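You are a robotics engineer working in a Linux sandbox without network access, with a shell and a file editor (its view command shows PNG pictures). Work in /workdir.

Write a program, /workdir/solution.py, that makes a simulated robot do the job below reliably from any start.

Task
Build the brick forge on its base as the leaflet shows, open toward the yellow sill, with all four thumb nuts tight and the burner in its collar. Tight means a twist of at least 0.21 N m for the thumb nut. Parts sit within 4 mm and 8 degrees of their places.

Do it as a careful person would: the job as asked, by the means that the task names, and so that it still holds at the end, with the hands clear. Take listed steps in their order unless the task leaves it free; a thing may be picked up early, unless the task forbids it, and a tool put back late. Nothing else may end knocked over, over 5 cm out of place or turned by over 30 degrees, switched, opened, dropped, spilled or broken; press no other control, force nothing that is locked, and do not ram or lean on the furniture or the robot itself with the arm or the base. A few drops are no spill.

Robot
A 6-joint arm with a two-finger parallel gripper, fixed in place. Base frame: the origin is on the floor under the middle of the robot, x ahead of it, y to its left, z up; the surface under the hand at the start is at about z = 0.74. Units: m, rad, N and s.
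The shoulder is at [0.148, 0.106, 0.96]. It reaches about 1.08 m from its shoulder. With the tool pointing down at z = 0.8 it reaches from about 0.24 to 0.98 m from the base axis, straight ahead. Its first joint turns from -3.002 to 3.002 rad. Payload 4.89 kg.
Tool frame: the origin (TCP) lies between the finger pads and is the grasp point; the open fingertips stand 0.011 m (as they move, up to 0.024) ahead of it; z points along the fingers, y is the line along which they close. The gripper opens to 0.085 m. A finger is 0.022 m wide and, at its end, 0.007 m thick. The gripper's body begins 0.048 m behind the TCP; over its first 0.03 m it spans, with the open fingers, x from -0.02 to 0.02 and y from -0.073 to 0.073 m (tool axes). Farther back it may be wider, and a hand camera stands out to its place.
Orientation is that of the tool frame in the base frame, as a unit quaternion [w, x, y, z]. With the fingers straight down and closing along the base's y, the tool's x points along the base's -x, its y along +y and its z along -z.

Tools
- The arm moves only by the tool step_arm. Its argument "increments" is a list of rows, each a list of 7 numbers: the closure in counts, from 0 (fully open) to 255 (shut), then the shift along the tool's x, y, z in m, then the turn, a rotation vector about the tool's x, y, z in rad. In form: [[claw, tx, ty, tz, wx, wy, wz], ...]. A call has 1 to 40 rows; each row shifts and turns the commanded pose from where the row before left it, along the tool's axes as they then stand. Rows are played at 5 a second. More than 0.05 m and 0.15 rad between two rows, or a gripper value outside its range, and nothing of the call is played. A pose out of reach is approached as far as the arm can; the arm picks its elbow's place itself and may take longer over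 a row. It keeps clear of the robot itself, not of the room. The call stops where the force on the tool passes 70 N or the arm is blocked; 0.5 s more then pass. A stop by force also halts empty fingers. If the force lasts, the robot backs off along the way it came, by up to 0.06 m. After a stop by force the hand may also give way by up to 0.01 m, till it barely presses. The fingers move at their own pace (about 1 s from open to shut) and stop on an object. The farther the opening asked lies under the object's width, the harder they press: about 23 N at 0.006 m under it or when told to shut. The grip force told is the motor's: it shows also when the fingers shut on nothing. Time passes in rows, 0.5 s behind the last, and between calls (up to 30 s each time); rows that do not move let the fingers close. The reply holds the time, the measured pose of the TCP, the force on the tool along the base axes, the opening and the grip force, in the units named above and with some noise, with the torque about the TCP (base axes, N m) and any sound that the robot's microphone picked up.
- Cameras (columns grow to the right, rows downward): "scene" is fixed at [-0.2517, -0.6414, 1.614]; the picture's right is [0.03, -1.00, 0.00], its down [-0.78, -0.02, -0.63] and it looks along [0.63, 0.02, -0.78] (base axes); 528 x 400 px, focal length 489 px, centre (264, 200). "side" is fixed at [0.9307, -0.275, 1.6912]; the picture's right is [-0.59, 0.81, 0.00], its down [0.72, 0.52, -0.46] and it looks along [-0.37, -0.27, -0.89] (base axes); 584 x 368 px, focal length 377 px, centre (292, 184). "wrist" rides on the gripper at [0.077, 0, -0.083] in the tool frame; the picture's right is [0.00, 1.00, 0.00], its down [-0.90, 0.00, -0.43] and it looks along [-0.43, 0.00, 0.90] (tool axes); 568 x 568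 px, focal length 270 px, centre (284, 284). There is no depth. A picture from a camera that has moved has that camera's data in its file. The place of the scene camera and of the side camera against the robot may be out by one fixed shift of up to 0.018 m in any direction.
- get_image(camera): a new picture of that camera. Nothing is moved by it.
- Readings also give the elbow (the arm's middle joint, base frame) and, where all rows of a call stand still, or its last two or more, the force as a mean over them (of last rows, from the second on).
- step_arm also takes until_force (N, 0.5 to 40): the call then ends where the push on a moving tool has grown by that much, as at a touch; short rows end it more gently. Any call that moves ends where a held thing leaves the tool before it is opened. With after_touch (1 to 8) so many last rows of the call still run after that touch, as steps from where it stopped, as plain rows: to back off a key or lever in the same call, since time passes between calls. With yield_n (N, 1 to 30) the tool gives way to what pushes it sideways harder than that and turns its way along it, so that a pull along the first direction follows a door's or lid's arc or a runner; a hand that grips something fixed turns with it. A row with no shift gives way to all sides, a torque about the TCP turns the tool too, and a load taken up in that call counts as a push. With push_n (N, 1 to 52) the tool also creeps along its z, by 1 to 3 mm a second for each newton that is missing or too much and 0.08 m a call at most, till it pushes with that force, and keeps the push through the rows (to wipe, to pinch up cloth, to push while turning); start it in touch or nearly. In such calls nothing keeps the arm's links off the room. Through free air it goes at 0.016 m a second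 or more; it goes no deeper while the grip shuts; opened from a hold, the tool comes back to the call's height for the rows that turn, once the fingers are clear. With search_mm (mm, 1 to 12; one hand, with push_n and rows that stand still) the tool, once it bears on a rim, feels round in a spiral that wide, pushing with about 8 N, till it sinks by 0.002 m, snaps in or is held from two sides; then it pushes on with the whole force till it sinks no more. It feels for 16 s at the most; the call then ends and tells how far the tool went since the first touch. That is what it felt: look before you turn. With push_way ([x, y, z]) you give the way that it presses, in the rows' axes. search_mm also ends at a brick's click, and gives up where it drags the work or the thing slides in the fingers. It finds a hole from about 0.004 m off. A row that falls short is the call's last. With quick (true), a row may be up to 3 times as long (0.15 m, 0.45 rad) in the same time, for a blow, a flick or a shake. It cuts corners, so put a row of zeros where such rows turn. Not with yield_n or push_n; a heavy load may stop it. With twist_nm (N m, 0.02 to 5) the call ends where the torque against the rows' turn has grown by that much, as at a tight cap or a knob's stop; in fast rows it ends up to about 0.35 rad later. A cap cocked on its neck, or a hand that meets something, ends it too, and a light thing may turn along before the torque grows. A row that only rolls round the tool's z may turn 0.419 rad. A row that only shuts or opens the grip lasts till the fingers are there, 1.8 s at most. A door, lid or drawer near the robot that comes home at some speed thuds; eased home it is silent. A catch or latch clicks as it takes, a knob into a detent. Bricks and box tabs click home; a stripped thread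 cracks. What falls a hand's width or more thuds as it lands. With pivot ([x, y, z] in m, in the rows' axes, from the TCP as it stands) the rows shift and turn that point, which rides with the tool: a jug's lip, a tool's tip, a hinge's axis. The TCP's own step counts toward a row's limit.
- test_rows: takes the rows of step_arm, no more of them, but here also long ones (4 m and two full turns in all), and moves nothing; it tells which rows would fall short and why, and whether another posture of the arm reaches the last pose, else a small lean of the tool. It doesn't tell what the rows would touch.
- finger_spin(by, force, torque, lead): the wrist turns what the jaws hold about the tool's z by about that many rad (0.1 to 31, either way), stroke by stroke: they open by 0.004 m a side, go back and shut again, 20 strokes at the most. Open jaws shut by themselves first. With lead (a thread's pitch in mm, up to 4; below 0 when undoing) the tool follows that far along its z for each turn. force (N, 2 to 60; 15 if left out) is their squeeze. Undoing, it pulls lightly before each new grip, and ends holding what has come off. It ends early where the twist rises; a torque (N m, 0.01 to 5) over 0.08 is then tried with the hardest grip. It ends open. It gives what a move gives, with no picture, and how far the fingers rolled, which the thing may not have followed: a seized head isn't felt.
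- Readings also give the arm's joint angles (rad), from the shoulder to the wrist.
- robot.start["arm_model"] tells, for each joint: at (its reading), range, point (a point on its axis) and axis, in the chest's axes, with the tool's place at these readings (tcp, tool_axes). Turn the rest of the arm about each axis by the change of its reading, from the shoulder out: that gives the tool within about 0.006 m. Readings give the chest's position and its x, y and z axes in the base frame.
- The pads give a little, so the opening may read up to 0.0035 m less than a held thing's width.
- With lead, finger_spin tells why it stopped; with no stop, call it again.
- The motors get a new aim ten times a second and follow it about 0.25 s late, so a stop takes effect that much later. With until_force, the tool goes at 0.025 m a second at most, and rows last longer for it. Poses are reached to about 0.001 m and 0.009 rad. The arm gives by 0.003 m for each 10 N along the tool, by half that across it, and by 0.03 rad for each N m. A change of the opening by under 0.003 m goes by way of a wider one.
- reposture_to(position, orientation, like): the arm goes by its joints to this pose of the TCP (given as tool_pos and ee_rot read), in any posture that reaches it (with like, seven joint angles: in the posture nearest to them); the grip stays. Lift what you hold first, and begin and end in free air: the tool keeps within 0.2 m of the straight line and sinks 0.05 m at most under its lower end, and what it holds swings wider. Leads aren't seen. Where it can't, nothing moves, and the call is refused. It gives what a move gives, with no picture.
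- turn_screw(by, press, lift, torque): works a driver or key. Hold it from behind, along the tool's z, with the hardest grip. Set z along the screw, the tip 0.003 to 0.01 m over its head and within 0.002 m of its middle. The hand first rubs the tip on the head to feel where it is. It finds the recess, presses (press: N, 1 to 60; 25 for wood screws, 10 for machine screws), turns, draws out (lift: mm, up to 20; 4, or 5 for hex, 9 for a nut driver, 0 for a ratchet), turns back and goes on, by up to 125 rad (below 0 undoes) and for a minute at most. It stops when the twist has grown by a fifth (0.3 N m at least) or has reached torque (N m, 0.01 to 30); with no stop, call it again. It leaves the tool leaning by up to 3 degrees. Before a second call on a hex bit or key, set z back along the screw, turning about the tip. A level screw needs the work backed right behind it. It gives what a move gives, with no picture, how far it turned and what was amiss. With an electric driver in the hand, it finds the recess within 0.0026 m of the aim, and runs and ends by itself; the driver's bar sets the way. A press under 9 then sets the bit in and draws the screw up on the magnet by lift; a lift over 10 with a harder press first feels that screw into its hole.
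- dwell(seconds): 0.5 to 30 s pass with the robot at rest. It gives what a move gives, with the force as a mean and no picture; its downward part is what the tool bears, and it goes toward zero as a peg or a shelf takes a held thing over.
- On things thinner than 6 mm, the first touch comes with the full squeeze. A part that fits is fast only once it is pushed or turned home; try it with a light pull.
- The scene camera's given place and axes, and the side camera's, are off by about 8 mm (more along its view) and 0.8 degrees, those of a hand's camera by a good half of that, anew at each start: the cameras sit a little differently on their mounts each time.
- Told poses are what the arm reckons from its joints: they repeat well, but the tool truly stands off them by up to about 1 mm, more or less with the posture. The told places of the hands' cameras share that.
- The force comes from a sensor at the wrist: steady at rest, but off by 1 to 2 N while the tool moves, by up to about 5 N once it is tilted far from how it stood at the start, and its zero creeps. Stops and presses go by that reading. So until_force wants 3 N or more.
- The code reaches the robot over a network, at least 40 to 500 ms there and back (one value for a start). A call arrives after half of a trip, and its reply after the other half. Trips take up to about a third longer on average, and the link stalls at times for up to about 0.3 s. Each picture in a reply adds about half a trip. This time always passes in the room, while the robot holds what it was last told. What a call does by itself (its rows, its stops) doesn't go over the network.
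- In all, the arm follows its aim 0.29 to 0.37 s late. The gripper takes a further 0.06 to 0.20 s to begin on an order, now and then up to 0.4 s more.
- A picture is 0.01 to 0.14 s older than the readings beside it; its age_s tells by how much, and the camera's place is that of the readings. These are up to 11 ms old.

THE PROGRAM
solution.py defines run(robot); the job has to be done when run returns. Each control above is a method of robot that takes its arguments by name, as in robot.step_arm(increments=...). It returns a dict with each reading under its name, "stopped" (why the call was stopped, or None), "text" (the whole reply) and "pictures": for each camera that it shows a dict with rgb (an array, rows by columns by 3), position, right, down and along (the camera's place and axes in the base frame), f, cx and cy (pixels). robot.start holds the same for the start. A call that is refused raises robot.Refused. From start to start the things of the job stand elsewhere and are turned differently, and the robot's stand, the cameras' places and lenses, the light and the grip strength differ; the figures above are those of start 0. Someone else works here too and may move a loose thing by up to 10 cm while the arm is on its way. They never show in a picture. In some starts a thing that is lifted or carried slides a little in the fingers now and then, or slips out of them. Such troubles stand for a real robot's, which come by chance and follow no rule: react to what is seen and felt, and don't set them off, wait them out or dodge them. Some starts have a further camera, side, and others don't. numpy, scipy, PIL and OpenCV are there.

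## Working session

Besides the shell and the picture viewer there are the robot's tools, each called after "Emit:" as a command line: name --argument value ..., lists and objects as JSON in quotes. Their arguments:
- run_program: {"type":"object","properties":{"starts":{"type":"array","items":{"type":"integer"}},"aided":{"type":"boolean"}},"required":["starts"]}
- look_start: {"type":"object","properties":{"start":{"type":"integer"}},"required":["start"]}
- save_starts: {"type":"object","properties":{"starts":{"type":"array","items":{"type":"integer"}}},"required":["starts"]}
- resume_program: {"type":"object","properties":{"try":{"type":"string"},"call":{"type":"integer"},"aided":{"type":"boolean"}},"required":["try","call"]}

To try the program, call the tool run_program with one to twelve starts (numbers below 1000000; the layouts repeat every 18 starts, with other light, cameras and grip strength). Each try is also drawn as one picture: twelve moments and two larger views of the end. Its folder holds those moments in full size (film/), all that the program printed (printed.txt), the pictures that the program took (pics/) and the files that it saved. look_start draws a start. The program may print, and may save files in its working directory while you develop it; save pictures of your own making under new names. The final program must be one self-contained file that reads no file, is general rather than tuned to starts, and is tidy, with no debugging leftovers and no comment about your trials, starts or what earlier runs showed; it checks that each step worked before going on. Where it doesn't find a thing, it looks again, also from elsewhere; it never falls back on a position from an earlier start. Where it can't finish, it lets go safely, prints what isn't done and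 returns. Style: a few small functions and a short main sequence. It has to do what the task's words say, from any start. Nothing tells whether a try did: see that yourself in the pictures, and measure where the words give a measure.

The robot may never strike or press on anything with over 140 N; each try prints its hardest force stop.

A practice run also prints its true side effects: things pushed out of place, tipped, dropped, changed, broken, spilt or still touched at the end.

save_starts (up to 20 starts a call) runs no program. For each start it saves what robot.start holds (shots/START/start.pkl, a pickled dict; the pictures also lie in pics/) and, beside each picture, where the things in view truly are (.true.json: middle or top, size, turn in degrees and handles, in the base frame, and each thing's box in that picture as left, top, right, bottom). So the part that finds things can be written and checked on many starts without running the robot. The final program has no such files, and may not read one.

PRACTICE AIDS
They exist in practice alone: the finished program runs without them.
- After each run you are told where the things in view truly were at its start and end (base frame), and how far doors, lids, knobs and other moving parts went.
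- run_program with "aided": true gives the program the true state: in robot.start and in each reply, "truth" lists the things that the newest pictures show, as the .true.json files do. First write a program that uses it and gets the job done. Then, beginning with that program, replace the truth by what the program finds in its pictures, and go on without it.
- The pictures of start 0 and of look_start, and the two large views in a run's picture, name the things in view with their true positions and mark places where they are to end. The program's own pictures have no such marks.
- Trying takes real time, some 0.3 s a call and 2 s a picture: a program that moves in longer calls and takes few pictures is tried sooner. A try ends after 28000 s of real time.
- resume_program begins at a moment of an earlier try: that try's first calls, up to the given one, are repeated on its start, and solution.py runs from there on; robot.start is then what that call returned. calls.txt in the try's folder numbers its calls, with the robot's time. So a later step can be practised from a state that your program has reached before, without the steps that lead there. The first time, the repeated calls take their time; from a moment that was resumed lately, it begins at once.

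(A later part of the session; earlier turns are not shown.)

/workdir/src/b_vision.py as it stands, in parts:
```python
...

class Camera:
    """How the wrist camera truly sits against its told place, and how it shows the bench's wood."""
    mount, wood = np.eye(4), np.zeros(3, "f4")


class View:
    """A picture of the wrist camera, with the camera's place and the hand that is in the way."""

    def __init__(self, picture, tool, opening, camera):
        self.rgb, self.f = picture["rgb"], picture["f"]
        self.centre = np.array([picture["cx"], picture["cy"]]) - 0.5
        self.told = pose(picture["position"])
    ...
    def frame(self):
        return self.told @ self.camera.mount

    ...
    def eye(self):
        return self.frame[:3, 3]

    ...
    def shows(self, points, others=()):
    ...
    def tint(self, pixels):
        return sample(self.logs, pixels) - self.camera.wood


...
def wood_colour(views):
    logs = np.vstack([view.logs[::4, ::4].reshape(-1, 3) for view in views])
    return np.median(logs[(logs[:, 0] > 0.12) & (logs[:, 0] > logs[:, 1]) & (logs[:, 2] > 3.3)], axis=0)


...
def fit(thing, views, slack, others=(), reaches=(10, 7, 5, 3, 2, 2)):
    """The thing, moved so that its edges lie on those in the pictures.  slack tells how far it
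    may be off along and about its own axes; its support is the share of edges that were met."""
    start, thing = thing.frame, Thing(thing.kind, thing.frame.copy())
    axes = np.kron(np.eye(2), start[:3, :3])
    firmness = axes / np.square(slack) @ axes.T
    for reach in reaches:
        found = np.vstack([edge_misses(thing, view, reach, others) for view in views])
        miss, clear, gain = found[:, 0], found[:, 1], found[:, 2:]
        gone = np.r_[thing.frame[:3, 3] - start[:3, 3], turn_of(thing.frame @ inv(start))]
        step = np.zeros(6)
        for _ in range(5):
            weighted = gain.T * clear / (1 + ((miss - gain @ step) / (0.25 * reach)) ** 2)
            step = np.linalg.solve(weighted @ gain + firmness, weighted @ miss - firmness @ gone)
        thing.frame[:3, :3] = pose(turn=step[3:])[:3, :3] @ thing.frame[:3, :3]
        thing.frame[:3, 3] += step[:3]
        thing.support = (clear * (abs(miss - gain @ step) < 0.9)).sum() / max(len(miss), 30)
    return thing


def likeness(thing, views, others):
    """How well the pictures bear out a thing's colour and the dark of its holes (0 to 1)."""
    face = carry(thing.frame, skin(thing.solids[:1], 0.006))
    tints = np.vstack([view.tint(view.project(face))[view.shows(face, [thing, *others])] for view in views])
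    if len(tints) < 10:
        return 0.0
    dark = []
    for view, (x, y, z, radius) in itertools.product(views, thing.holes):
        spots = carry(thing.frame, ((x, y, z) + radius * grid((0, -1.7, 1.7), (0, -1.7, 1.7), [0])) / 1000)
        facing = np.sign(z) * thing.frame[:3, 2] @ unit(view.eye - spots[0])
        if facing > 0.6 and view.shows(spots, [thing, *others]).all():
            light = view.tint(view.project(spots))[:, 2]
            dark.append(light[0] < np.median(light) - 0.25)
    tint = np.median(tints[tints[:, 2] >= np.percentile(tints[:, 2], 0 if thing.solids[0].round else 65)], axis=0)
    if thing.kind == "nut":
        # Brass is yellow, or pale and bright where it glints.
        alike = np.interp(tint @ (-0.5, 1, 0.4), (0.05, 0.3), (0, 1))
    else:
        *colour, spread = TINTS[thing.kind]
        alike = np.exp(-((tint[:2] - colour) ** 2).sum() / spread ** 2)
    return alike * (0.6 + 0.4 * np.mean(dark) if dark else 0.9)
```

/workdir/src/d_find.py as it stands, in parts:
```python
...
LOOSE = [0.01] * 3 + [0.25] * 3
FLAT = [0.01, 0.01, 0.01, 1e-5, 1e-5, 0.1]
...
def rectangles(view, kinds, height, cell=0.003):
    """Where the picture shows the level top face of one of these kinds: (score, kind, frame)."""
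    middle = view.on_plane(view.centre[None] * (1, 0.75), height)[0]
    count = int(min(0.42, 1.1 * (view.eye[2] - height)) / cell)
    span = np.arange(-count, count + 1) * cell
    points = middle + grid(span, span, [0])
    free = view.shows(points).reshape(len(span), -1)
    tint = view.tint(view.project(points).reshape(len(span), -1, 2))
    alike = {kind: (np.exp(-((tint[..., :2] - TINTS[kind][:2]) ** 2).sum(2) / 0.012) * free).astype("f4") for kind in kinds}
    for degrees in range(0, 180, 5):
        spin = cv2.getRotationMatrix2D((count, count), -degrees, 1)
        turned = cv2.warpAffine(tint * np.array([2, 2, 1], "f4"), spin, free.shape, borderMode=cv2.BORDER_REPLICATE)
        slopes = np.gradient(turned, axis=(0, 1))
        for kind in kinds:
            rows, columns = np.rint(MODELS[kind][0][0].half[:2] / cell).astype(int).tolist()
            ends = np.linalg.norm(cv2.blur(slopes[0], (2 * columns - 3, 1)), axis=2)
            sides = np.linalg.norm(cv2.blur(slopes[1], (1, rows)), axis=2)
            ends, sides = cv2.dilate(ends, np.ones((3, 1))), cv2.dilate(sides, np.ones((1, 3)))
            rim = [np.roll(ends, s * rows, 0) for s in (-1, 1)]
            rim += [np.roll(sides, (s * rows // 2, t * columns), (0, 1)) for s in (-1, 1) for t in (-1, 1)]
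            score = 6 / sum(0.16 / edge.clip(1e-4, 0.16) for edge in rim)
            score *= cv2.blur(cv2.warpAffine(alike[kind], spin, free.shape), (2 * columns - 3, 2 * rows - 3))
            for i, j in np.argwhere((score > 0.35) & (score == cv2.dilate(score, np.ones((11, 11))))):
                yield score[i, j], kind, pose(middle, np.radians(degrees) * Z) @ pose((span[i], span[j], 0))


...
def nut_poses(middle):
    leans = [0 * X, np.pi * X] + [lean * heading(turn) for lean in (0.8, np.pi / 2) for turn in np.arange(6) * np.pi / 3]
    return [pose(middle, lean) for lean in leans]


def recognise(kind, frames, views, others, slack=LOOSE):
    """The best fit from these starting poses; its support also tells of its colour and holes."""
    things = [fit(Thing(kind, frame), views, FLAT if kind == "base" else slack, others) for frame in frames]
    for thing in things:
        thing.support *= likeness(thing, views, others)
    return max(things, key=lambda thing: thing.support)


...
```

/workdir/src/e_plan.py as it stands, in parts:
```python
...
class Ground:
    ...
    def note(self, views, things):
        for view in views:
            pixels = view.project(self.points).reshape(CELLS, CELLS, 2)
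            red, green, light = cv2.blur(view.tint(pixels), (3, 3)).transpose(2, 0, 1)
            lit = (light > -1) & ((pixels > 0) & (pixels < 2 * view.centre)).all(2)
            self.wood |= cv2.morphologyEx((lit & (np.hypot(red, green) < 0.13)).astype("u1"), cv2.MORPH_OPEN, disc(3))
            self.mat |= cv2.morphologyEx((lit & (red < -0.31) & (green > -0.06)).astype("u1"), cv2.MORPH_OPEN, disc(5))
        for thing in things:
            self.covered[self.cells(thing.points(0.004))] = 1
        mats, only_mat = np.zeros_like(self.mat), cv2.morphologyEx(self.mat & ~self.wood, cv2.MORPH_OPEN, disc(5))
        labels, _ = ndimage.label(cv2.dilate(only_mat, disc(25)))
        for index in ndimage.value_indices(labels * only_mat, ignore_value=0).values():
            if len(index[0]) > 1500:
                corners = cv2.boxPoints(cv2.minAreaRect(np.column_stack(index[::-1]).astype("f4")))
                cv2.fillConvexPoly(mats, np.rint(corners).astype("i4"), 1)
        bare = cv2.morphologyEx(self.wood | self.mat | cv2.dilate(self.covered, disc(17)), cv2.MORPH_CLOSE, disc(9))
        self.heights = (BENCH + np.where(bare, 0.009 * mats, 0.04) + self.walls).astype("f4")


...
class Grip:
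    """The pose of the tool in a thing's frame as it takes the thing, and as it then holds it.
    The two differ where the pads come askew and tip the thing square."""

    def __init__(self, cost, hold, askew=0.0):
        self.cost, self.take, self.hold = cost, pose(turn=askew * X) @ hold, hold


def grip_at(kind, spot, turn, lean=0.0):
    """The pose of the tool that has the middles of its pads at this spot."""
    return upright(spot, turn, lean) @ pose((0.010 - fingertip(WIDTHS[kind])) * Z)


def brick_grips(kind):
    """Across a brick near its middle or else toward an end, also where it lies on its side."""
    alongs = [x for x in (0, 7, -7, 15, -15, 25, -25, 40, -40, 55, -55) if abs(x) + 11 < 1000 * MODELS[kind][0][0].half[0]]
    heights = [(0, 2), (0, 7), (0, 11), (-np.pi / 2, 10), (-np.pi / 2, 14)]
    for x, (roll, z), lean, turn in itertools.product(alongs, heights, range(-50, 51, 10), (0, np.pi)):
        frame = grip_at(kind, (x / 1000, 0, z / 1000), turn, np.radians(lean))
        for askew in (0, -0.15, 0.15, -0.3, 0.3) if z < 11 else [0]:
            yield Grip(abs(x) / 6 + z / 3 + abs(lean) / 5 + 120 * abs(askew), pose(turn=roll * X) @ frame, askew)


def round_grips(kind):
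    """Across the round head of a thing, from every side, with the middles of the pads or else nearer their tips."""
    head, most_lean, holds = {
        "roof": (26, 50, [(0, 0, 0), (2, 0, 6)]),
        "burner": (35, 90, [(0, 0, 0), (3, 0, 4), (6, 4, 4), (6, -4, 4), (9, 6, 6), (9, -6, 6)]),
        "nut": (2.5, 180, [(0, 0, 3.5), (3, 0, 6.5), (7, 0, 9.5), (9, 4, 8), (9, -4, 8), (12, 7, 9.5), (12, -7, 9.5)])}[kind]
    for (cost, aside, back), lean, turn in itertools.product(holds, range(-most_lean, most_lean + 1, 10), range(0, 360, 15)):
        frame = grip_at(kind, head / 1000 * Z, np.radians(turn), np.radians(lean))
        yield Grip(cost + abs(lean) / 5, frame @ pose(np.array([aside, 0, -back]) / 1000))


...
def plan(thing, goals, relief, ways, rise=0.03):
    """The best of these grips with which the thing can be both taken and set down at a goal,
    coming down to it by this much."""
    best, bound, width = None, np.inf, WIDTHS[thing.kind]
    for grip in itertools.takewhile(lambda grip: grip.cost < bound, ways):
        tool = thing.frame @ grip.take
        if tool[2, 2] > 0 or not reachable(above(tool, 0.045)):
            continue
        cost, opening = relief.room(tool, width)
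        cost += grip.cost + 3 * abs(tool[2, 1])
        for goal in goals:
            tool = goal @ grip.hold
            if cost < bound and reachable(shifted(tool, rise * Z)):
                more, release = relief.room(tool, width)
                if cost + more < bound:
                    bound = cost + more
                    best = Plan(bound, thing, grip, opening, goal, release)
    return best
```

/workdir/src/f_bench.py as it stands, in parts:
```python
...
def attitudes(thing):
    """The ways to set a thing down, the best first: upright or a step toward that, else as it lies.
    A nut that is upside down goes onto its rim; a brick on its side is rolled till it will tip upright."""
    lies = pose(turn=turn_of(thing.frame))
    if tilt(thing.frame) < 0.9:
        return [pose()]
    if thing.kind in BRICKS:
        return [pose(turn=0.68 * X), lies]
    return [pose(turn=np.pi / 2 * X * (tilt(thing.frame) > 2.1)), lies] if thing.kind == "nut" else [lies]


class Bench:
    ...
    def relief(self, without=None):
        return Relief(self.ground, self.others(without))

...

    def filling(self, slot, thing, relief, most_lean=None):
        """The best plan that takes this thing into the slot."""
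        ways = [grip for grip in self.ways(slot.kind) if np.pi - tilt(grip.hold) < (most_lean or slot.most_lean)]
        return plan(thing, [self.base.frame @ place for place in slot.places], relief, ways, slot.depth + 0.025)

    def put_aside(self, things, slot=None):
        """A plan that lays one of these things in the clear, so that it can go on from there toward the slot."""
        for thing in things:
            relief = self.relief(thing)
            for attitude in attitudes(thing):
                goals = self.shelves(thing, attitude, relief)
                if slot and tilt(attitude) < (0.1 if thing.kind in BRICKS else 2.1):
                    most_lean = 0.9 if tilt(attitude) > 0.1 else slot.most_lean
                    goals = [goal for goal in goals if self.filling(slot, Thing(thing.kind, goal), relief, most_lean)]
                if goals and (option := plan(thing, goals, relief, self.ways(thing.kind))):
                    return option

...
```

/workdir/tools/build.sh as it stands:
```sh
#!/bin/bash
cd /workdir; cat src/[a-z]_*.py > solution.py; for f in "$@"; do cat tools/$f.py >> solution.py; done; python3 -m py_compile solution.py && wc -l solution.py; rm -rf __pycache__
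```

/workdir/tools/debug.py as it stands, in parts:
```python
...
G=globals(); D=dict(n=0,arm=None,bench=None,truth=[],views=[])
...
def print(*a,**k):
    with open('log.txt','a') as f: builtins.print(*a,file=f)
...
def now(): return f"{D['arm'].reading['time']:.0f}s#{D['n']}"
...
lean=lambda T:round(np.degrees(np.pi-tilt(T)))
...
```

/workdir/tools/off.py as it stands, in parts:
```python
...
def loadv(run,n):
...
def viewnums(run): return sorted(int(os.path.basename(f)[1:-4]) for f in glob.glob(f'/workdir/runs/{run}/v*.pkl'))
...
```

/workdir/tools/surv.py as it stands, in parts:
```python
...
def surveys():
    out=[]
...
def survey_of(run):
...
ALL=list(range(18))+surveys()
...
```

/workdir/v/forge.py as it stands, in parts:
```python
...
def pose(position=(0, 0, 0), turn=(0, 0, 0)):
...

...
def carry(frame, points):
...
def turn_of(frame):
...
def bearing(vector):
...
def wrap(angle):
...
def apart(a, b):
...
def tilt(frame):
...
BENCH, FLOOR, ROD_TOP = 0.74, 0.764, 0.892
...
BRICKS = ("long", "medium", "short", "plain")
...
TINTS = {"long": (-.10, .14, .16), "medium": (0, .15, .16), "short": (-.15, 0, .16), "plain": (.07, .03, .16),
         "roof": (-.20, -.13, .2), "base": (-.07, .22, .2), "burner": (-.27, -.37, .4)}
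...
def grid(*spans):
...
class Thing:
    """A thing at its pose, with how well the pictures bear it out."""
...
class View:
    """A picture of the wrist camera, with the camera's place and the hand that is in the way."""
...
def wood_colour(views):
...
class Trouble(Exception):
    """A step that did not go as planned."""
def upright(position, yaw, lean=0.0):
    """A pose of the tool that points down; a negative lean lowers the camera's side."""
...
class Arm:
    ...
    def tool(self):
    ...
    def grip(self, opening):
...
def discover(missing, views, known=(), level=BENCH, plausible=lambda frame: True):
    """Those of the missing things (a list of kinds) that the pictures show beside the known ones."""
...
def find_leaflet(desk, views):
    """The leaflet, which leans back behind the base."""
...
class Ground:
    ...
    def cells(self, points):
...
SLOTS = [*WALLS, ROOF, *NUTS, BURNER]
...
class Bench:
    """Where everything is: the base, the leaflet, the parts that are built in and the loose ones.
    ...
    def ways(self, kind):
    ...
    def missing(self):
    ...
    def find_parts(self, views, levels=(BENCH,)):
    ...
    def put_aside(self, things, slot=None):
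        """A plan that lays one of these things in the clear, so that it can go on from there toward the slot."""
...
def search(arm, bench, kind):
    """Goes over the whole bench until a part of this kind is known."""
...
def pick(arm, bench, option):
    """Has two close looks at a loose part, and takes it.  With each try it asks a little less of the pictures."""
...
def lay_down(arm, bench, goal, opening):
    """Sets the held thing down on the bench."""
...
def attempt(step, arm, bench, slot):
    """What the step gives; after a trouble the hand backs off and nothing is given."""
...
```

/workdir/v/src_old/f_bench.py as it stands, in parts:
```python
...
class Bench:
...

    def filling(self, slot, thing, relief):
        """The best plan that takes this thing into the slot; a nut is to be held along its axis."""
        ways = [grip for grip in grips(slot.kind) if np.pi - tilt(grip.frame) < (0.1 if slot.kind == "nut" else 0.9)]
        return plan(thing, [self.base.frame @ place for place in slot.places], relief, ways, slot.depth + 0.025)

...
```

View /workdir/v/m.png

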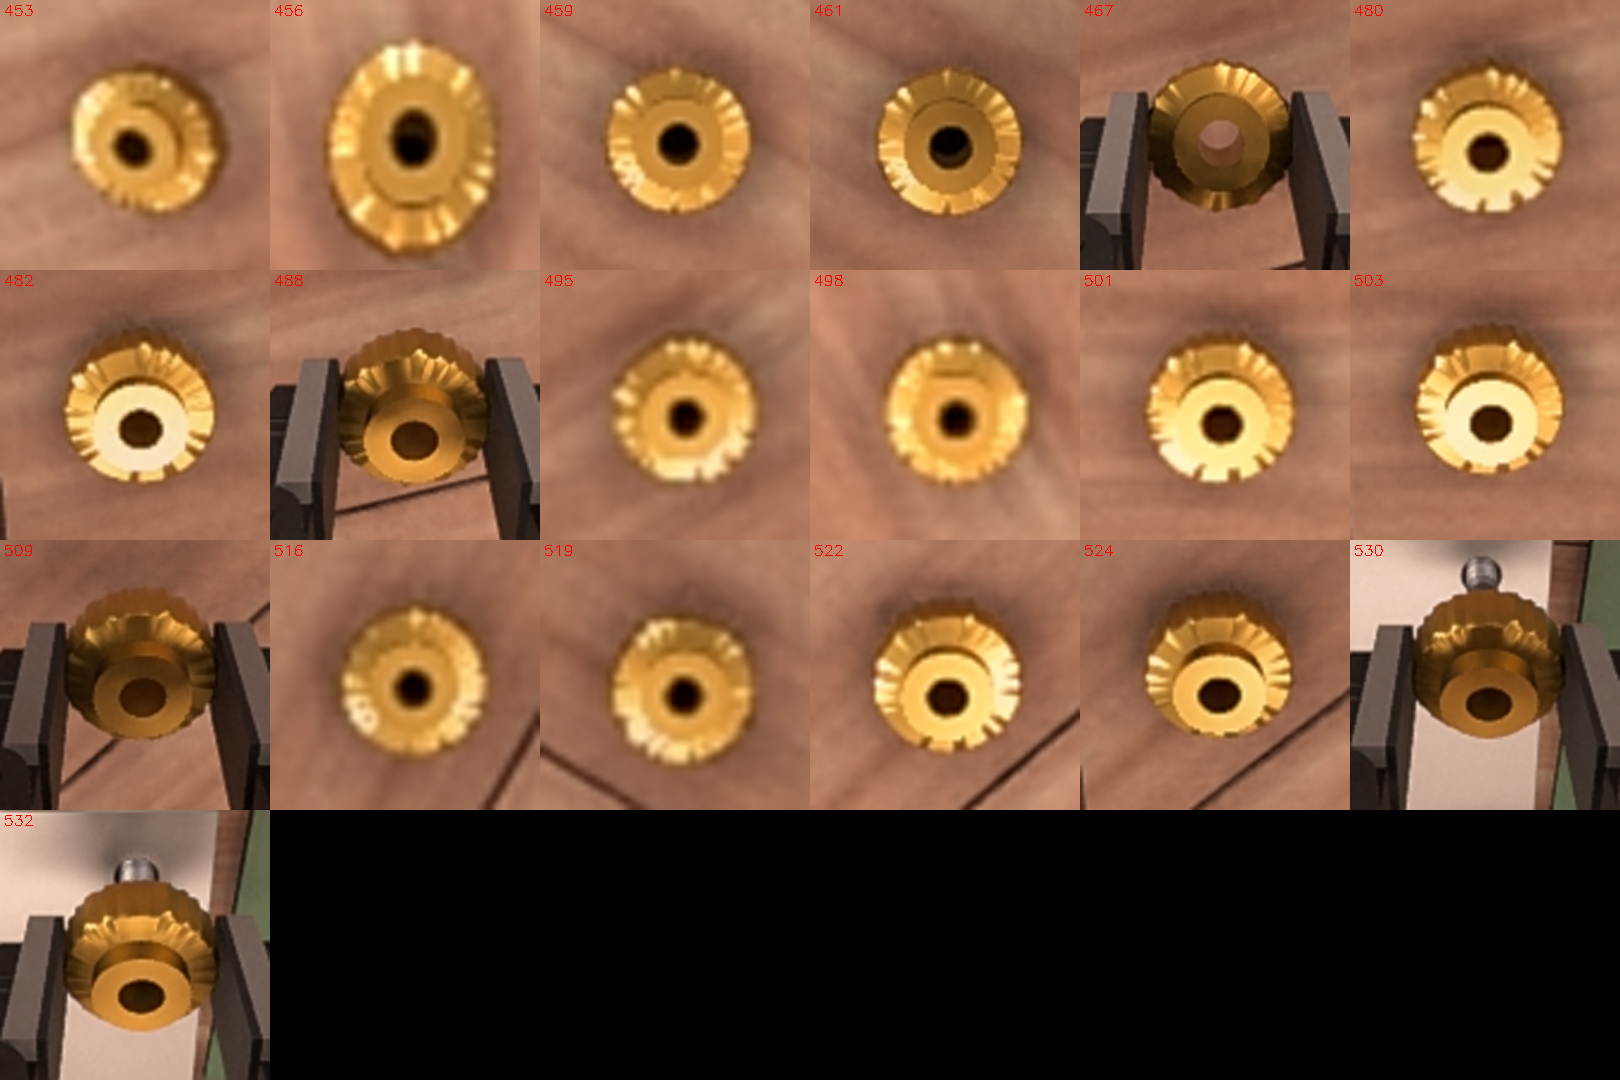

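```bash
cd /workdir && rm -rf v/src_024 && cp -r src v/src_024
python3 - <<'E'
import re
p='/workdir/src/b_vision.py'; s=open(p).read()
s=s.replace('''    mount, wood = np.eye(4), np.zeros(3, "f4")

''','''    mount, wood = np.eye(4), np.zeros(3, "f4")

    def off_colour(self, tints, colour):
        """How far these tints are from a colour, which bright light washes out: first its red, then its green."""
        room = WHITE - self.wood[2] - tints[..., 2] + tints[..., 1] - colour[1]
        red, green = np.minimum(room - colour[0] - self.wood[0], 0), np.minimum(room, 0)
        return np.hypot(tints[..., 0] - colour[0] - red + green, tints[..., 1] - colour[1] - green)

''')
s=s.replace('''class Camera:
''','''WHITE = np.log(258)


class Camera:
''')
s=s.replace('''        alike = np.exp(-((tint[:2] - colour) ** 2).sum() / spread ** 2)''','''        alike = np.exp(-(views[0].camera.off_colour(tint, colour) / spread) ** 2)''')
s=s.replace('''    return np.median(logs[(logs[:, 0] > 0.12) & (logs[:, 0] > logs[:, 1]) & (logs[:, 2] > 3.3)], axis=0)''','''    red, green, light = logs.T
    return np.median(logs[(red > 0.12) & (red > green) & (light > 3.3) & (light + red < WHITE - 0.01)], axis=0)''')
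s=s.replace('''        thing.support = (clear * (abs(miss - gain @ step) < 0.9)).sum() / max(len(miss), 30)''','''        thing.points_tried = max(len(miss), 30)
        thing.support = (clear * (abs(miss - gain @ step) < 0.9)).sum() / thing.points_tried''')
open(p,'w').write(s)
p='/workdir/src/d_find.py'; s=open(p).read()
s=s.replace('''    alike = {kind: (np.exp(-((tint[..., :2] - TINTS[kind][:2]) ** 2).sum(2) / 0.012) * free).astype("f4") for kind in kinds}''','''    alike = {kind: np.exp(-view.camera.off_colour(tint, TINTS[kind]) ** 2 / 0.012).astype("f4") * free for kind in kinds}''')
open(p,'w').write(s)
p='/workdir/src/e_plan.py'; s=open(p).read()
s=s.replace('''            red, green, light = cv2.blur(view.tint(pixels), (3, 3)).transpose(2, 0, 1)
''','''            tint = cv2.blur(view.tint(pixels), (3, 3))
            red, green, light = tint.transpose(2, 0, 1)
''')
s=s.replace('''(lit & (np.hypot(red, green) < 0.13))''','''(lit & (view.camera.off_colour(tint, (0, 0)) < 0.13))''')
open(p,'w').write(s)
E
cat > tools/t44.py <<'E'
# nut hypotheses on two-view / survey data
from surv import *
def hyp(V,p,others=()):
    out=[]
    for i,f in enumerate(nut_poses(p)):
        t=fit(Thing('nut',f),V,FLAT if i<2 else LOOSE,others); out.append((t,t.support,t.points_tried,likeness(t,V,others)))
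    return out
def show(tag,V,c,true):
    H=hyp(V,c+np.array([.001,-.001,.001])); b=max(H[2:],key=lambda h:h[1]); e=max(H[2:],key=lambda h:(h[1]-.5)*h[2])
    f=lambda h:f'{np.degrees(tilt(h[0].frame)):3.0f} s{h[1]:.2f} n{h[2]:3} l{h[3]:.2f} dz{(h[0].frame[2,3]-c[2])*1000:4.1f}'
    print(f'{tag:18} true {true:3} | {f(H[0])} | {f(H[1])} | {f(b)} | {f(e)}',flush=True)
import re
for run in surveys():
    N=viewnums(run); prev=None; cnt=0
    if run=='024_start43': N=N[:60]
    for n in N[11:]:
        v=loadv(run,n)
        if v.opening<.08 or abs(v.tool[2,3]-1.05)>.01: prev=None; continue
        if prev and n-prev.n<=3 and apart(prev.tool,v.tool)<.1:
            for x in v.d['truth']:
                if 'nut' in x['name'] and x['centre'][2]<.8 and (x['tilt']>10 or cnt<2) and all(w.shows(np.array([x['centre']]))[0] for w in (v,prev)):
                    cnt+=x['tilt']<=10; show(f'{run} {n}',[prev,v],np.array(x['centre']),x['tilt'])
            prev=None
        else: prev=v
E
cd tools && time python3 t44.py | sort -k4,4n | cut -c5- | head -90
```

```text
start23 78     true   0 |   0 s0.81 n140 l1.00 dz-0.4 | 180 s0.44 n220 l1.00 dz 4.6 |  24 s0.77 n137 l1.00 dz-0.9 |  24 s0.77 n137 l1.00 dz-0.9
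start23 78     true   0 |   0 s0.84 n139 l1.00 dz-0.3 | 180 s0.48 n219 l1.00 dz 4.3 |  37 s0.60 n151 l1.00 dz 5.4 |  37 s0.60 n151 l1.00 dz 5.4
start24 507    true   0 |   0 s0.94 n137 l1.00 dz-0.4 | 180 s0.56 n218 l1.00 dz 3.9 |  14 s0.86 n140 l1.00 dz-1.5 |  14 s0.86 n140 l1.00 dz-1.5
start26 43     true   0 |   0 s0.82 n140 l1.00 dz 0.7 | 180 s0.36 n220 l1.00 dz-0.9 |  36 s0.57 n159 l0.90 dz 5.7 |  36 s0.57 n159 l0.90 dz 5.7
start26 43     true   0 |   0 s0.87 n139 l1.00 dz 0.2 | 180 s0.47 n219 l1.00 dz 5.1 |  79 s0.67 n156 l0.90 dz 2.3 |  79 s0.67 n156 l0.90 dz 2.3
start28 167    true   0 |   0 s0.97 n134 l1.00 dz-0.1 | 180 s0.37 n220 l0.60 dz-3.2 |  70 s0.60 n136 l0.60 dz 2.9 |  70 s0.60 n136 l0.60 dz 2.9
start28 40     true   0 |   0 s0.92 n122 l1.00 dz 0.6 | 180 s0.25 n200 l0.58 dz 3.1 |  68 s0.54 n121 l0.60 dz 1.6 |  68 s0.54 n121 l0.60 dz 1.6
start29 738    true   0 |   0 s0.88 n138 l1.00 dz 0.2 | 180 s0.50 n219 l1.00 dz 5.0 |  12 s0.88 n138 l1.00 dz 0.1 |  12 s0.88 n138 l1.00 dz 0.1
start30 347    true   0 |   0 s0.78 n139 l0.98 dz-0.2 | 180 s0.45 n219 l0.81 dz 4.3 |  36 s0.55 n157 l0.90 dz 5.2 |  36 s0.55 n157 l0.90 dz 5.2
start30 381    true   0 |   0 s0.73 n102 l1.00 dz-0.1 | 180 s0.38 n157 l1.00 dz 5.0 |  30 s0.68 n108 l0.90 dz 4.5 |  30 s0.68 n108 l0.90 dz 4.5
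start32 393    true   0 |   0 s0.85 n140 l1.00 dz 0.2 | 180 s0.41 n220 l0.60 dz-1.0 |  81 s0.66 n148 l0.60 dz-1.8 |  81 s0.66 n148 l0.60 dz-1.8
start32 393    true   0 |   0 s0.88 n139 l1.00 dz-0.2 | 180 s0.47 n220 l1.00 dz 4.9 |  24 s0.80 n135 l1.00 dz-2.0 |  24 s0.80 n135 l1.00 dz-2.0
start35 338    true   0 |   0 s0.81 n140 l1.00 dz-1.6 | 180 s0.43 n221 l1.00 dz 1.8 |  33 s0.64 n158 l0.90 dz 1.8 |  33 s0.64 n158 l0.90 dz 1.8
start35 344    true   0 |   0 s0.25 n149 l0.35 dz 4.3 | 180 s0.23 n221 l0.35 dz 9.9 |  43 s0.33 n236 l0.61 dz 3.1 |  55 s0.33 n140 l0.31 dz 6.2
start36 489    true   0 |   0 s0.88 n138 l1.00 dz 0.6 | 180 s0.50 n219 l1.00 dz 5.1 |  13 s0.91 n137 l1.00 dz 0.6 |  13 s0.91 n137 l1.00 dz 0.6
start37 55     true   0 |   0 s0.89 n138 l1.00 dz 0.6 | 180 s0.53 n219 l1.00 dz 5.1 |  49 s0.62 n154 l0.90 dz 5.8 |  49 s0.62 n154 l0.90 dz 5.8
start38 327    true   0 |   0 s0.89 n140 l1.00 dz-2.1 | 180 s0.50 n220 l1.00 dz 3.0 |  33 s0.74 n137 l1.00 dz-0.5 |  33 s0.74 n137 l1.00 dz-0.5
start38 327    true   0 |   0 s0.90 n137 l1.00 dz 0.8 | 180 s0.50 n219 l1.00 dz 5.3 |  13 s0.93 n137 l1.00 dz 1.1 |  13 s0.93 n137 l1.00 dz 1.1
start30 139    true   0 |   0 s0.84 n140 l1.00 dz-1.3 | 180 s0.45 n220 l0.86 dz 3.6 |  33 s0.53 n158 l0.90 dz 3.2 |  33 s0.53 n158 l0.90 dz 3.2
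start30 465    true   0 |   0 s0.84 n138 l1.00 dz 0.1 | 180 s0.50 n218 l1.00 dz 5.0 |  15 s0.83 n139 l1.00 dz-0.1 |  15 s0.83 n139 l1.00 dz-0.1
start32 282    true   0 |   0 s0.89 n110 l1.00 dz-0.1 | 180 s0.52 n155 l1.00 dz-7.0 |  64 s0.65 n116 l0.90 dz-7.8 |  64 s0.65 n116 l0.90 dz-7.8
start37 43     true   0 |   0 s0.87 n138 l1.00 dz-0.5 | 180 s0.49 n218 l1.00 dz 3.8 |  66 s0.64 n156 l0.90 dz 3.9 |  66 s0.64 n156 l0.90 dz 3.9
start37 76     true   0 |   0 s0.83 n140 l1.00 dz 0.1 | 180 s0.33 n220 l0.60 dz 9.2 |  25 s0.73 n137 l1.00 dz-0.5 |  82 s0.71 n157 l0.90 dz 5.1
start40 38     true   0 |   0 s0.83 n137 l1.00 dz-0.8 | 180 s0.46 n217 l1.00 dz 4.1 |  37 s0.56 n151 l1.00 dz 4.9 |  37 s0.56 n151 l1.00 dz 4.9
start40 38     true   0 |   0 s0.88 n140 l1.00 dz-1.4 | 180 s0.43 n220 l1.00 dz 3.2 |  32 s0.53 n159 l0.90 dz 3.3 |  32 s0.53 n159 l0.90 dz 3.3
start43 115    true   0 |   0 s0.91 n139 l1.00 dz-2.6 | 180 s0.47 n219 l1.00 dz 1.5 |  75 s0.58 n155 l0.90 dz 1.1 |  75 s0.58 n155 l0.90 dz 1.1
start43 121    true   0 |   0 s0.83 n139 l1.00 dz-1.1 | 180 s0.42 n219 l1.00 dz 3.5 |  35 s0.55 n157 l0.90 dz 4.2 |  35 s0.55 n157 l0.90 dz 4.2
start45 434    true   0 |   0 s0.89 n137 l1.00 dz 0.8 | 180 s0.53 n217 l1.00 dz 5.1 |  18 s0.68 n140 l1.00 dz 1.1 |  18 s0.68 n140 l1.00 dz 1.1
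start46 73     true   0 |   0 s0.78 n139 l1.00 dz-0.5 | 180 s0.38 n221 l0.60 dz 1.3 |  25 s0.65 n138 l1.00 dz-3.4 |  25 s0.65 n138 l1.00 dz-3.4
start46 73     true   0 |   0 s0.81 n140 l1.00 dz 0.1 | 180 s0.45 n220 l1.00 dz 5.0 |  20 s0.79 n136 l1.00 dz-0.3 |  20 s0.79 n136 l1.00 dz-0.3
start47 424    true   0 |   0 s0.86 n138 l1.00 dz 1.1 | 180 s0.50 n220 l1.00 dz 5.9 |  13 s0.93 n137 l1.00 dz 1.3 |  13 s0.93 n137 l1.00 dz 1.3
start47 445    true   0 |   0 s0.90 n138 l1.00 dz 1.5 | 180 s0.50 n220 l1.00 dz 6.1 |  13 s0.88 n137 l1.00 dz 1.6 |  13 s0.88 n137 l1.00 dz 1.6
start51 493    true   0 |   0 s0.89 n138 l1.00 dz 1.7 | 180 s0.51 n218 l1.00 dz 6.2 |  14 s0.90 n137 l1.00 dz 1.4 |  14 s0.90 n137 l1.00 dz 1.4
start30 387    true  50 |   0 s0.44 n139 l0.51 dz-4.8 | 180 s0.44 n220 l0.17 dz 6.2 | 122 s0.75 n202 l0.84 dz-0.2 | 122 s0.75 n202 l0.84 dz-0.2
start30 607    true  50 |   0 s0.41 n133 l0.37 dz-14.4 | 180 s0.44 n215 l0.24 dz-19.4 |  49 s0.58 n223 l0.86 dz-4.9 |  49 s0.58 n223 l0.86 dz-4.9
start30 703    true  50 |   0 s0.34 n144 l0.30 dz-8.3 | 180 s0.45 n220 l0.10 dz-3.7 | 120 s0.68 n230 l0.74 dz 4.4 | 120 s0.68 n230 l0.74 dz 4.4
start30 434    true  50 |   0 s0.59 n138 l0.63 dz-10.6 | 180 s0.52 n219 l0.13 dz 8.6 |  53 s0.73 n156 l0.71 dz-1.3 |  97 s0.71 n208 l0.90 dz 1.5
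start30 444    true  50 |   0 s0.59 n138 l0.20 dz-1.2 | 180 s0.55 n219 l0.16 dz 6.4 |  53 s0.77 n155 l0.70 dz-2.2 |  53 s0.77 n155 l0.70 dz-2.2
start38 327    true  51 |   0 s0.68 n137 l0.42 dz-6.1 | 180 s0.46 n219 l0.52 dz 5.2 |  46 s0.89 n150 l0.97 dz-1.3 |  46 s0.89 n150 l0.97 dz-1.3
start26 474    true  90 |   0 s0.46 n137 l0.11 dz 7.1 | 180 s0.51 n217 l0.01 dz-3.9 |  95 s0.80 n236 l0.90 dz-6.6 |  95 s0.80 n236 l0.90 dz-6.6
start29 709    true  90 |   0 s0.60 n138 l0.02 dz 0.9 | 180 s0.54 n218 l0.00 dz 1.5 |  85 s0.79 n206 l0.57 dz 0.1 |  85 s0.79 n206 l0.57 dz 0.1
start29 717    true  90 |   0 s0.59 n138 l0.00 dz 1.6 | 180 s0.47 n218 l0.00 dz-12.5 |  89 s0.80 n198 l0.48 dz-0.4 |  89 s0.80 n198 l0.48 dz-0.4
start40 720    true  90 |   0 s0.50 n138 l0.00 dz-2.6 | 180 s0.50 n218 l0.00 dz-5.4 |  81 s0.72 n210 l0.90 dz 0.9 |  81 s0.72 n210 l0.90 dz 0.9
start40 741    true  90 |   0 s0.50 n138 l0.32 dz 0.3 | 180 s0.59 n219 l0.00 dz-10.6 | 100 s0.82 n213 l0.90 dz 2.3 | 100 s0.82 n213 l0.90 dz 2.3
start26 453    true 180 |   0 s0.73 n139 l1.00 dz-7.3 | 180 s0.84 n219 l1.00 dz-0.4 |  59 s0.72 n151 l0.60 dz-5.6 |  59 s0.72 n151 l0.60 dz-5.6
start29 459    true 180 |   0 s0.68 n139 l0.80 dz-6.8 | 180 s0.77 n219 l1.00 dz-0.2 |  85 s0.75 n159 l0.90 dz-3.1 |  85 s0.75 n159 l0.90 dz-3.1
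start29 471    true 180 |   0 s0.81 n137 l1.00 dz-4.0 | 180 s0.83 n219 l1.00 dz 1.5 |  12 s0.82 n137 l1.00 dz-3.8 |  12 s0.82 n137 l1.00 dz-3.8
start29 483    true 180 |   0 s0.78 n138 l1.00 dz-4.6 | 180 s0.80 n219 l1.00 dz 0.6 |  59 s0.72 n157 l0.60 dz-4.1 |  89 s0.68 n193 l0.90 dz-4.3
start29 688    true 180 |   0 s0.83 n138 l1.00 dz-5.1 | 180 s0.84 n219 l1.00 dz-0.5 |  60 s0.81 n153 l0.60 dz-0.1 |  60 s0.81 n153 l0.60 dz-0.1
start40 456    true 180 |   0 s0.83 n138 l1.00 dz-5.3 | 180 s0.85 n218 l1.00 dz 0.2 |  62 s0.70 n145 l0.60 dz-4.0 |  94 s0.68 n183 l0.90 dz-6.7
start40 498    true 180 |   0 s0.80 n138 l1.00 dz-3.8 | 180 s0.81 n218 l1.00 dz 0.5 |  61 s0.75 n153 l0.90 dz-0.6 |  90 s0.71 n202 l0.90 dz-4.4
start40 519    true 180 |   0 s0.83 n137 l1.00 dz-2.7 | 180 s0.84 n219 l1.00 dz 2.6 |  58 s0.73 n152 l0.60 dz 1.0 |  58 s0.73 n152 l0.60 dz 1.0
start40 697    true 180 |   0 s0.74 n140 l1.00 dz-5.1 | 180 s0.85 n220 l1.00 dz 0.0 |  66 s0.75 n151 l0.60 dz-4.7 |  66 s0.75 n151 l0.60 dz-4.7
start40 703    true 180 |   0 s0.85 n138 l1.00 dz-3.8 | 180 s0.84 n218 l1.00 dz 1.1 |  59 s0.76 n153 l0.60 dz-0.2 |  59 s0.76 n153 l0.60 dz-0.2
real	0m55.371s
user	0m50.442s
sys	0m4.205s
```

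```bash
cd /workdir && python3 - <<'E'
def sub(p,*pairs):
    p='/workdir/src/'+p; s=open(p).read()
    for a,b in pairs:
        assert a in s,a
        s=s.replace(a,b)
    open(p,'w').write(s)
sub('b_vision.py',('''        thing.points_tried = max(len(miss), 30)
        thing.support = (clear * (abs(miss - gain @ step) < 0.9)).sum() / thing.points_tried''','''        thing.support = (clear * (abs(miss - gain @ step) < 0.9)).sum() / max(len(miss), 30)'''))
sub('d_find.py',('''    things = [fit(Thing(kind, frame), views, FLAT if kind == "base" else slack, others) for frame in frames]
    for thing in things:
        thing.support *= likeness(thing, views, others)
    return max(things, key=lambda thing: thing.support)
''','''    things = []
    for frame in frames:
        flat = kind in ("base", "nut") and abs(frame[2, 2]) > 0.999
        thing = fit(Thing(kind, frame), views, FLAT if flat else slack, others)
        thing.support *= likeness(thing, views, others)
        # Lying flat is likeliest, and a nut that is upside down has all the edges of an upright one and more.
        things.append((thing.support * (1 if not flat else 1.1 if frame[2, 2] > 0 else 1.4), thing))
    return max(things, key=lambda pair: pair[0])[1]
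'''))
sub('e_plan.py',('''    """The pose of the tool in a thing's frame as it takes the thing, and as it then holds it.
    The two differ where the pads come askew and tip the thing square."""

    def __init__(self, cost, hold, askew=0.0):
        self.cost, self.take, self.hold = cost, pose(turn=askew * X) @ hold, hold
''','''    """The pose of the tool in a thing's frame as it takes the thing, and as it then holds it.
    The two differ where the pads come askew, maybe with a wider opening, and turn the thing square."""

    def __init__(self, cost, hold, askew=np.eye(4), wider=0.0):
        self.cost, self.take, self.hold, self.wider = cost, askew @ hold, hold, wider
'''),('''120 * abs(askew), pose(turn=roll * X) @ frame, askew)''','''120 * abs(askew), pose(turn=roll * X) @ frame, pose(turn=askew * X))'''),
('''"burner": (35, 90,''','''"burner": (35, 150,'''),
('''        frame = grip_at(kind, head / 1000 * Z, np.radians(turn), np.radians(lean))
        yield Grip(cost + abs(lean) / 5, frame @ pose(np.array([aside, 0, -back]) / 1000))
''','''        spot = head / 1000 * Z
        frame = grip_at(kind, spot, np.radians(turn), np.radians(lean)) @ pose(np.array([aside, 0, -back]) / 1000)
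        yield Grip(cost + abs(lean) / 5, frame)
        for askew in (-0.75, 0.75) if kind == "burner" and 30 <= abs(lean) <= 60 else ():
            yield Grip(cost + abs(lean) / 5 + 60, frame, pose(spot, askew * np.cross(Z, frame[:3, 1])) @ pose(-spot), 0.032)
'''),('''        cost, opening = relief.room(tool, width)
''','''        cost, opening = relief.room(tool, width + grip.wider)
'''))
sub('f_bench.py',('''    """The ways to set a thing down, the best first: upright or a step toward that, else as it lies.
    A nut that is upside down goes onto its rim; a brick on its side is rolled till it will tip upright."""
    lies = pose(turn=turn_of(thing.frame))
    if tilt(thing.frame) < 0.9:
        return [pose()]
    if thing.kind in BRICKS:
        return [pose(turn=0.68 * X), lies]
    return [pose(turn=np.pi / 2 * X * (tilt(thing.frame) > 2.1)), lies] if thing.kind == "nut" else [lies]
''','''    """The ways to set a thing down, the best first: upright, or so that it tips upright, else as it lies.
    A nut that is upside down is first set so that it tips onto its rim."""
    if thing.kind == "nut":
        leans = [1.8] if tilt(thing.frame) > 2.1 else [0, 0.4]
    else:
        leans = [0] if tilt(thing.frame) < 0.9 else [0.68] if thing.kind in BRICKS else []
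    return [pose(turn=lean * X) for lean in leans] + [pose(turn=turn_of(thing.frame))]
'''),('''    def filling(self, slot, thing, relief, most_lean=None):''','''    def filling(self, slot, thing, relief):'''),
('''< (most_lean or slot.most_lean)]''','''< slot.most_lean]'''),
('''                if slot and tilt(attitude) < (0.1 if thing.kind in BRICKS else 2.1):
                    most_lean = 0.9 if tilt(attitude) > 0.1 else slot.most_lean
                    goals = [goal for goal in goals if self.filling(slot, Thing(thing.kind, goal), relief, most_lean)]
''','''                if slot and (tilt(attitude) < 0.1 or thing.kind == "burner"):
                    goals = [goal for goal in goals if self.filling(slot, Thing(thing.kind, goal), relief)]
'''))
E
cat tools/upset.py tools/layouts.py tools/t19.py
```

```text
def setup(robot):
    n=layout(robot); print('layout',n); G['SKIP_SPIN']=n not in (0,1)
    if n==4:
        old_survey=survey
        def new(arm):
            b=old_survey(arm); keep=attitudes
            for att in (np.pi/2,np.pi):
                G['attitudes']=lambda t:[pose(turn=att*X)]
                t=max((t for t in b.loose if t.kind=='nut'),key=lambda t:tilt(t.frame)); o=b.put_aside([t]); print('UPSET nut',att)
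                pick(arm,b,o); lay_down(arm,b,o.goal,o.release); take_stock(arm,b,SLOTS[0])
            G['attitudes']=keep
            for kind in ('long','plain'):
                t=next(t for t in b.loose if t.kind==kind); o=b.put_aside([t]); print('UPSET',kind); pick(arm,b,o)
                R=b.relief(); T=min((T for T in (arm.holding(g,.05) for g in b.shelves(t,pose(turn=1.3*X),R)) if reachable(T) and not R.cramp(wrist_points(T)) and not R.cramp(carry(T,hand_points(.06)))),key=lambda T:abs(roll_of(T)))
                travel(arm,b,T); arm.release(.06); take_stock(arm,b,SLOTS[0])
            return b
        G['survey']=new
    if n in (5,10):
        old_mount=mount; todo={5:{1:1,6:.7,11:1,14:.5},10:{0:.8,4:1,9:.5,10:.6,12:.8}}[n]
        def drop(arm,bench,slot,option):
            share=todo.pop(SLOTS.index(slot),None)
            if share is None: return old_mount(arm,bench,slot,option)
            P=path(raised(arm.aim,.97),raised(arm.holding(option.goal),.97),.01); arm.move(P[0],shifted(P[int(share*(len(P)-1))],np.array([.012,.012,0])))
            print('UPSET drop',slot.kind); arm.load=None; arm.grip(.06); raise Trouble('dropped')
        G['mount']=drop

LAYOUTS={0: [[0.523, -0.643], [0.363, -0.915], [0.211, -0.636]], 1: [[0.447, -0.667], [0.328, -0.95], [0.103, -1.017]], 2: [[0.463, -0.698], [0.293, -0.915], [0.062, -0.955]], 3: [[0.62, -0.065], [0.751, -0.36], [0.458, -0.232]], 4: [[0.42, -0.555], [0.293, -0.844], [0.01, -0.649]], 5: [[0.472, -0.484], [0.363, -0.774], [0.261, -0.729]], 6: [[0.505, -0.588], [0.377, -0.88], [0.367, -0.688]], 7: [[0.547, -0.619], [0.399, -0.88], [0.228, -0.875]], 8: [[0.638, -0.005], [0.754, -0.29], [0.44, -0.326]], 9: [[0.473, -0.611], [0.336, -0.855], [0.121, -0.912]], 10: [[0.503, -0.579], [0.363, -0.844], [0.174, -0.895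]], 11: [[0.677, -0.114], [0.754, -0.39], [0.65, -0.283]], 12: [[0.478, -0.643], [0.363, -0.915], [0.236, -0.901]], 13: [[0.444, -0.643], [0.293, -0.915], [0.22, -0.605]], 14: [[0.485, -0.557], [0.328, -0.809], [0.081, -0.842]], 15: [[0.377, -0.596], [0.257, -0.88], [0.114, -0.876]], 16: [[0.451, -0.542], [0.328, -0.809], [0.276, -0.482]], 17: [[0.639, -0.056], [0.754, -0.34], [0.462, -0.433]]}
def layout(robot):
    P=np.array([t['centre'][:2] for t in robot.start['truth']])
    return min(LAYOUTS,key=lambda s:sum(np.linalg.norm(P-p,axis=1).min() for p in LAYOUTS[s]))
from off import *
ln=lambda T:np.degrees(np.pi-tilt(T))
def txt(o): return f'{o.thing.kind[:3]}{o.cost:.0f}/{ln(o.thing.frame@o.grip.take):.0f},{ln(o.goal@o.grip.hold):.0f}(o{o.opening*1000:.0f},{o.release*1000:.0f})'
rng=np.random.default_rng(0)
for s in map(int,sys.argv[1:]):
    old=pickle.load(open(f'/workdir/v/bench{s}.pkl','rb'))
    for n,att,h in ((11,np.pi,.008),(12,np.pi/2,.015),(14,np.pi/2,.016),(8,np.pi/2,.018)) or ((0,np.pi/2,.018),(4,np.pi/2,.018),(5,np.pi/2,.018),(8,np.pi/2,.018),(11,np.pi,.008),(12,np.pi/2,.015),(14,np.pi/2,.016)):
        bench=Bench(old.base,old.leaflet); bench.loose=list(old.loose); bench.ground.note(views_of(s)[:7],bench.others()); t0=time.time(); out=[]
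        for sl in SLOTS[:n+1]:
            t=next(t for t in bench.loose if t.kind==sl.kind); bench.loose.remove(t)
            if sl is not SLOTS[n]: bench.built[sl]=Thing(sl.kind,sl.places[0])
        keep=[x for x in bench.loose if x.kind==sl.kind]; bench.loose=[x for x in bench.loose if x.kind!=sl.kind]; R=bench.relief()
        while True:
            F=pose((*(t.frame[:2,3]+rng.normal(0,.05,2)),BENCH+h),rng.uniform(0,6.3)*Z)@pose(turn=att*X); P=Thing(sl.kind,F).points(.005)
            F[2,3]+=R.heights[R.cells(P)].max()-BENCH
            if F[2,3]<BENCH+h+.0095: break
        bench.loose.append(Thing(sl.kind,F))
        for k in range(5):
            try: o,direct=choose(bench,sl)
            except Trouble as e: out.append(f'XXX {e}'); break
            bench.loose.remove(o.thing); out.append(f'{"" if direct else "STAGE "}'+txt(o))
            if direct: break
            g=o.goal
            if o.thing.kind in BRICKS: g=pose((*g[:2,3],BENCH+.016),bearing(g[:3,0])*Z)
            bench.loose.append(Thing(o.thing.kind,g))
        print(s,sl.kind,np.round(F[:2,3],2),round(time.time()-t0),' '.join(out),flush=True)
```

```bash
cd /workdir && cat > tools/t45.py <<'E'
# survey robustness, optionally with changed exposure:  t45.py gain part nparts
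from surv import *
gain=float(sys.argv[1]); part,parts=map(int,sys.argv[2:4])
runs=[r for r in ALL if r not in ('022_start30','022_start32','022_start37')]
if len(sys.argv)>4: runs=[r for r in runs if any(str(r).endswith(x) for x in sys.argv[4:])]
for run in runs[part::parts]:
    V,T=survey_of(run); cam=V[0].camera; W=[]
    for v in V:
        rgb=(v.rgb*gain).clip(0,255).astype('u1'); t=v.told
        W.append(View(dict(rgb=rgb,f=v.f,cx=284,cy=284,position=t[:3,3],right=t[:3,0],down=t[:3,1],along=t[:3,2]),v.tool,v.opening,cam))
    V=W; t0=time.time(); T=[t for t in T if t.kind!='leaflet']
    cam.wood=wood_colour(V[:1]); first=bool(discover(['base'],V[:1])); cam.wood=wood_colour(V)
    base=next(iter(discover(['base'],V[:7])),None)
    if not base: print(run,'NO BASE'); continue
    outward,yaw=bearing(base.frame[:3,3]),bearing(base.frame[:3,0]); desk=pose((*base.frame[:2,3],BENCH),(outward+wrap(4*(yaw-outward))/4)*Z)
    b=Bench(fit(base,V,FLAT),find_leaflet(desk,V[:7])); b.find_parts(V[:7])
    ok=lambda t:any(apart(t.frame,o.frame)<.008 and o.kind==t.kind and abs(np.degrees(tilt(t.frame))-o.tilt)<8 for o in T)
    tb=next(t for t in T if t.kind=='base')
    bare=(b.ground.heights[b.ground.cells(carry(b.desk,grid(np.arange(-.35,.1,.01),np.arange(-.4,.4,.01),[0])))]<BENCH+.02).mean()
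    print(run,round(time.time()-t0),f'L{cam.wood[2]:.2f} base {base.support:.2f}','' if first else 'NOTFIRST','' if abs(wrap(bearing(tb.frame[:3,0])-bearing(b.base.frame[:3,0])))<.05 else 'BASEWRONG',f'bare {bare:.2f}','missing',b.missing(),'false',[(t.kind,round(float(t.support),2)) for t in b.loose if not ok(t)],'low',[(t.kind,round(float(t.support),2)) for t in b.loose if t.support<.62],flush=True)
E
cd tools; export OMP_NUM_THREADS=1; (timeout 560 python3 t45.py 1 0 2 > ../v/a0.txt 2>&1 & timeout 560 python3 t45.py 1 1 2 > ../v/a1.txt 2>&1; wait); cat ../v/a0.txt ../v/a1.txt
```

```text
0 28 L4.74 base 0.78   bare 1.00 missing [] false [] low []
2 23 L4.62 base 0.76   bare 1.00 missing [] false [] low []
4 22 L4.53 base 0.73   bare 1.00 missing [] false [] low [('burner', 0.55)]
6 21 L4.55 base 0.75   bare 1.00 missing [] false [] low []
8 36 L4.44 base 0.69   bare 1.00 missing [] false [] low [('burner', 0.61)]
10 30 L4.49 base 0.68   bare 1.00 missing [] false [] low []
12 27 L4.55 base 0.77   bare 1.00 missing [] false [] low []
14 29 L4.66 base 0.78   bare 1.00 missing [] false [] low []
16 32 L4.27 base 0.76   bare 1.00 missing [] false [] low []
022_start22 31 L4.56 base 0.76   bare 1.00 missing [] false [] low []
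022_start24 31 L4.58 base 0.75   bare 1.00 missing [] false [] low []
022_start28 29 L4.55 base 0.75   bare 1.00 missing [] false [] low []
022_start35 75 L4.48 base 0.72   bare 1.00 missing [] false [] low [('burner', 0.57)]
022_start38 40 L4.72 base 0.70   bare 1.00 missing [] false [] low []
024_start32 41 L4.69 base 0.72   bare 1.00 missing [] false [] low []
024_start40 31 L4.67 base 0.73   bare 1.00 missing [] false [] low []
1 32 L4.68 base 0.72   bare 1.00 missing [] false [] low []
3 26 L4.59 base 0.75   bare 1.00 missing [] false [] low [('burner', 0.59)]
5 27 L4.64 base 0.76   bare 1.00 missing [] false [] low []
7 30 L4.83 base 0.70   bare 1.00 missing [] false [] low []
9 22 L4.56 base 0.73   bare 1.00 missing [] false [] low []
11 23 L4.60 base 0.77   bare 1.00 missing [] false [] low []
13 25 L4.72 base 0.79   bare 1.00 missing [] false [] low []
15 29 L4.70 base 0.75   bare 1.00 missing [] false [] low []
17 85 L4.36 base 0.71   bare 1.00 missing [] false [] low [('burner', 0.52)]
022_start23 32 L4.38 base 0.74   bare 1.00 missing [] false [] low []
022_start26 30 L4.58 base 0.75   bare 1.00 missing [] false [] low []
022_start29 28 L4.77 base 0.75   bare 1.00 missing [] false [] low []
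022_start36 28 L4.68 base 0.74   bare 1.00 missing [] false [] low []
024_start30 35 L4.66 base 0.74   bare 1.00 missing ['nut'] false [] low []
024_start37 28 L4.63 base 0.74   bare 1.00 missing [] false [] low []
024_start41 30 L4.72 base 0.75   bare 1.00 missing [] false [] low []
024_start45 30 L4.39 base 0.73   bare 1.00 missing [] false [] low []
```

```bash
cd /workdir/tools && export OMP_NUM_THREADS=1 && (nohup sh -c 'python3 t45.py 1 0 1 start43 start46 start47 start49 start51 start52 > ../v/a0.txt 2>&1; python3 t45.py 1.25 0 1 7 start43 start29 start32 start40 start38 start52 start47 > ../v/a2.txt 2>&1' >/dev/null 2>&1 &) 
cat > upset2.py <<'E'
def setup(robot):
    old_survey=survey
    def step(arm,b,t,slot=None):
        def go(arm,b,s):
            o=b.put_aside([t],slot)
            if not o: raise Trouble('NO PLAN')
            print('STEP',t.kind,now(),np.round(t.frame[:3,3]*1000),f'tilt {np.degrees(tilt(t.frame)):.0f}->{np.degrees(tilt(o.goal)):.0f} cost {o.cost:.0f} lean {lean(t.frame@o.grip.take)},{lean(o.goal@o.grip.hold)} open {o.opening*1000:.0f} wider {o.grip.wider}')
            pick(arm,b,o); lay_down(arm,b,o.goal,o.release)
        before=list(b.loose); attempt(go,arm,b,SLOTS[0]); attempt(take_stock,arm,b,SLOTS[0]); search(arm,b,t.kind)
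        return next((x for x in b.loose if x.kind==t.kind and (x not in before or x is t)),None)
    def new(arm):
        b=old_survey(arm); keep=attitudes; ways=Bench.ways
        t=next(t for t in b.loose if t.kind=='burner')
        if tilt(t.frame)<.9:
            G['attitudes']=lambda t:[pose(turn=np.pi/2*X)]; t=step(arm,b,t); G['attitudes']=keep
        for k in range(2):
            Bench.ways=lambda self,kind:[g for g in ways(self,kind) if g.wider]
            t=t and step(arm,b,t)
        Bench.ways=ways; b.tried.clear()
        t=min((t for t in b.loose if t.kind=='nut'),key=lambda t:np.linalg.norm(t.frame[:3,3]-b.desk[:3,3]+.25*b.desk[:3,0]))
        for k in range(4):
            if not t or tilt(t.frame)>2.9: break
            G['attitudes']=lambda t:[pose(turn=(1.45 if tilt(t.frame)<1.2 else 2.6)*X)]; t=step(arm,b,t)
        G['attitudes']=keep; print('BACK'); b.tried.clear()
        for k in range(5):
            if not t or tilt(t.frame)<.1: break
            t=step(arm,b,t)
        raise Trouble('test over')
    G['survey']=new
E
cd .. && tools/build.sh debug upset2
```

```text
1376 solution.py
```

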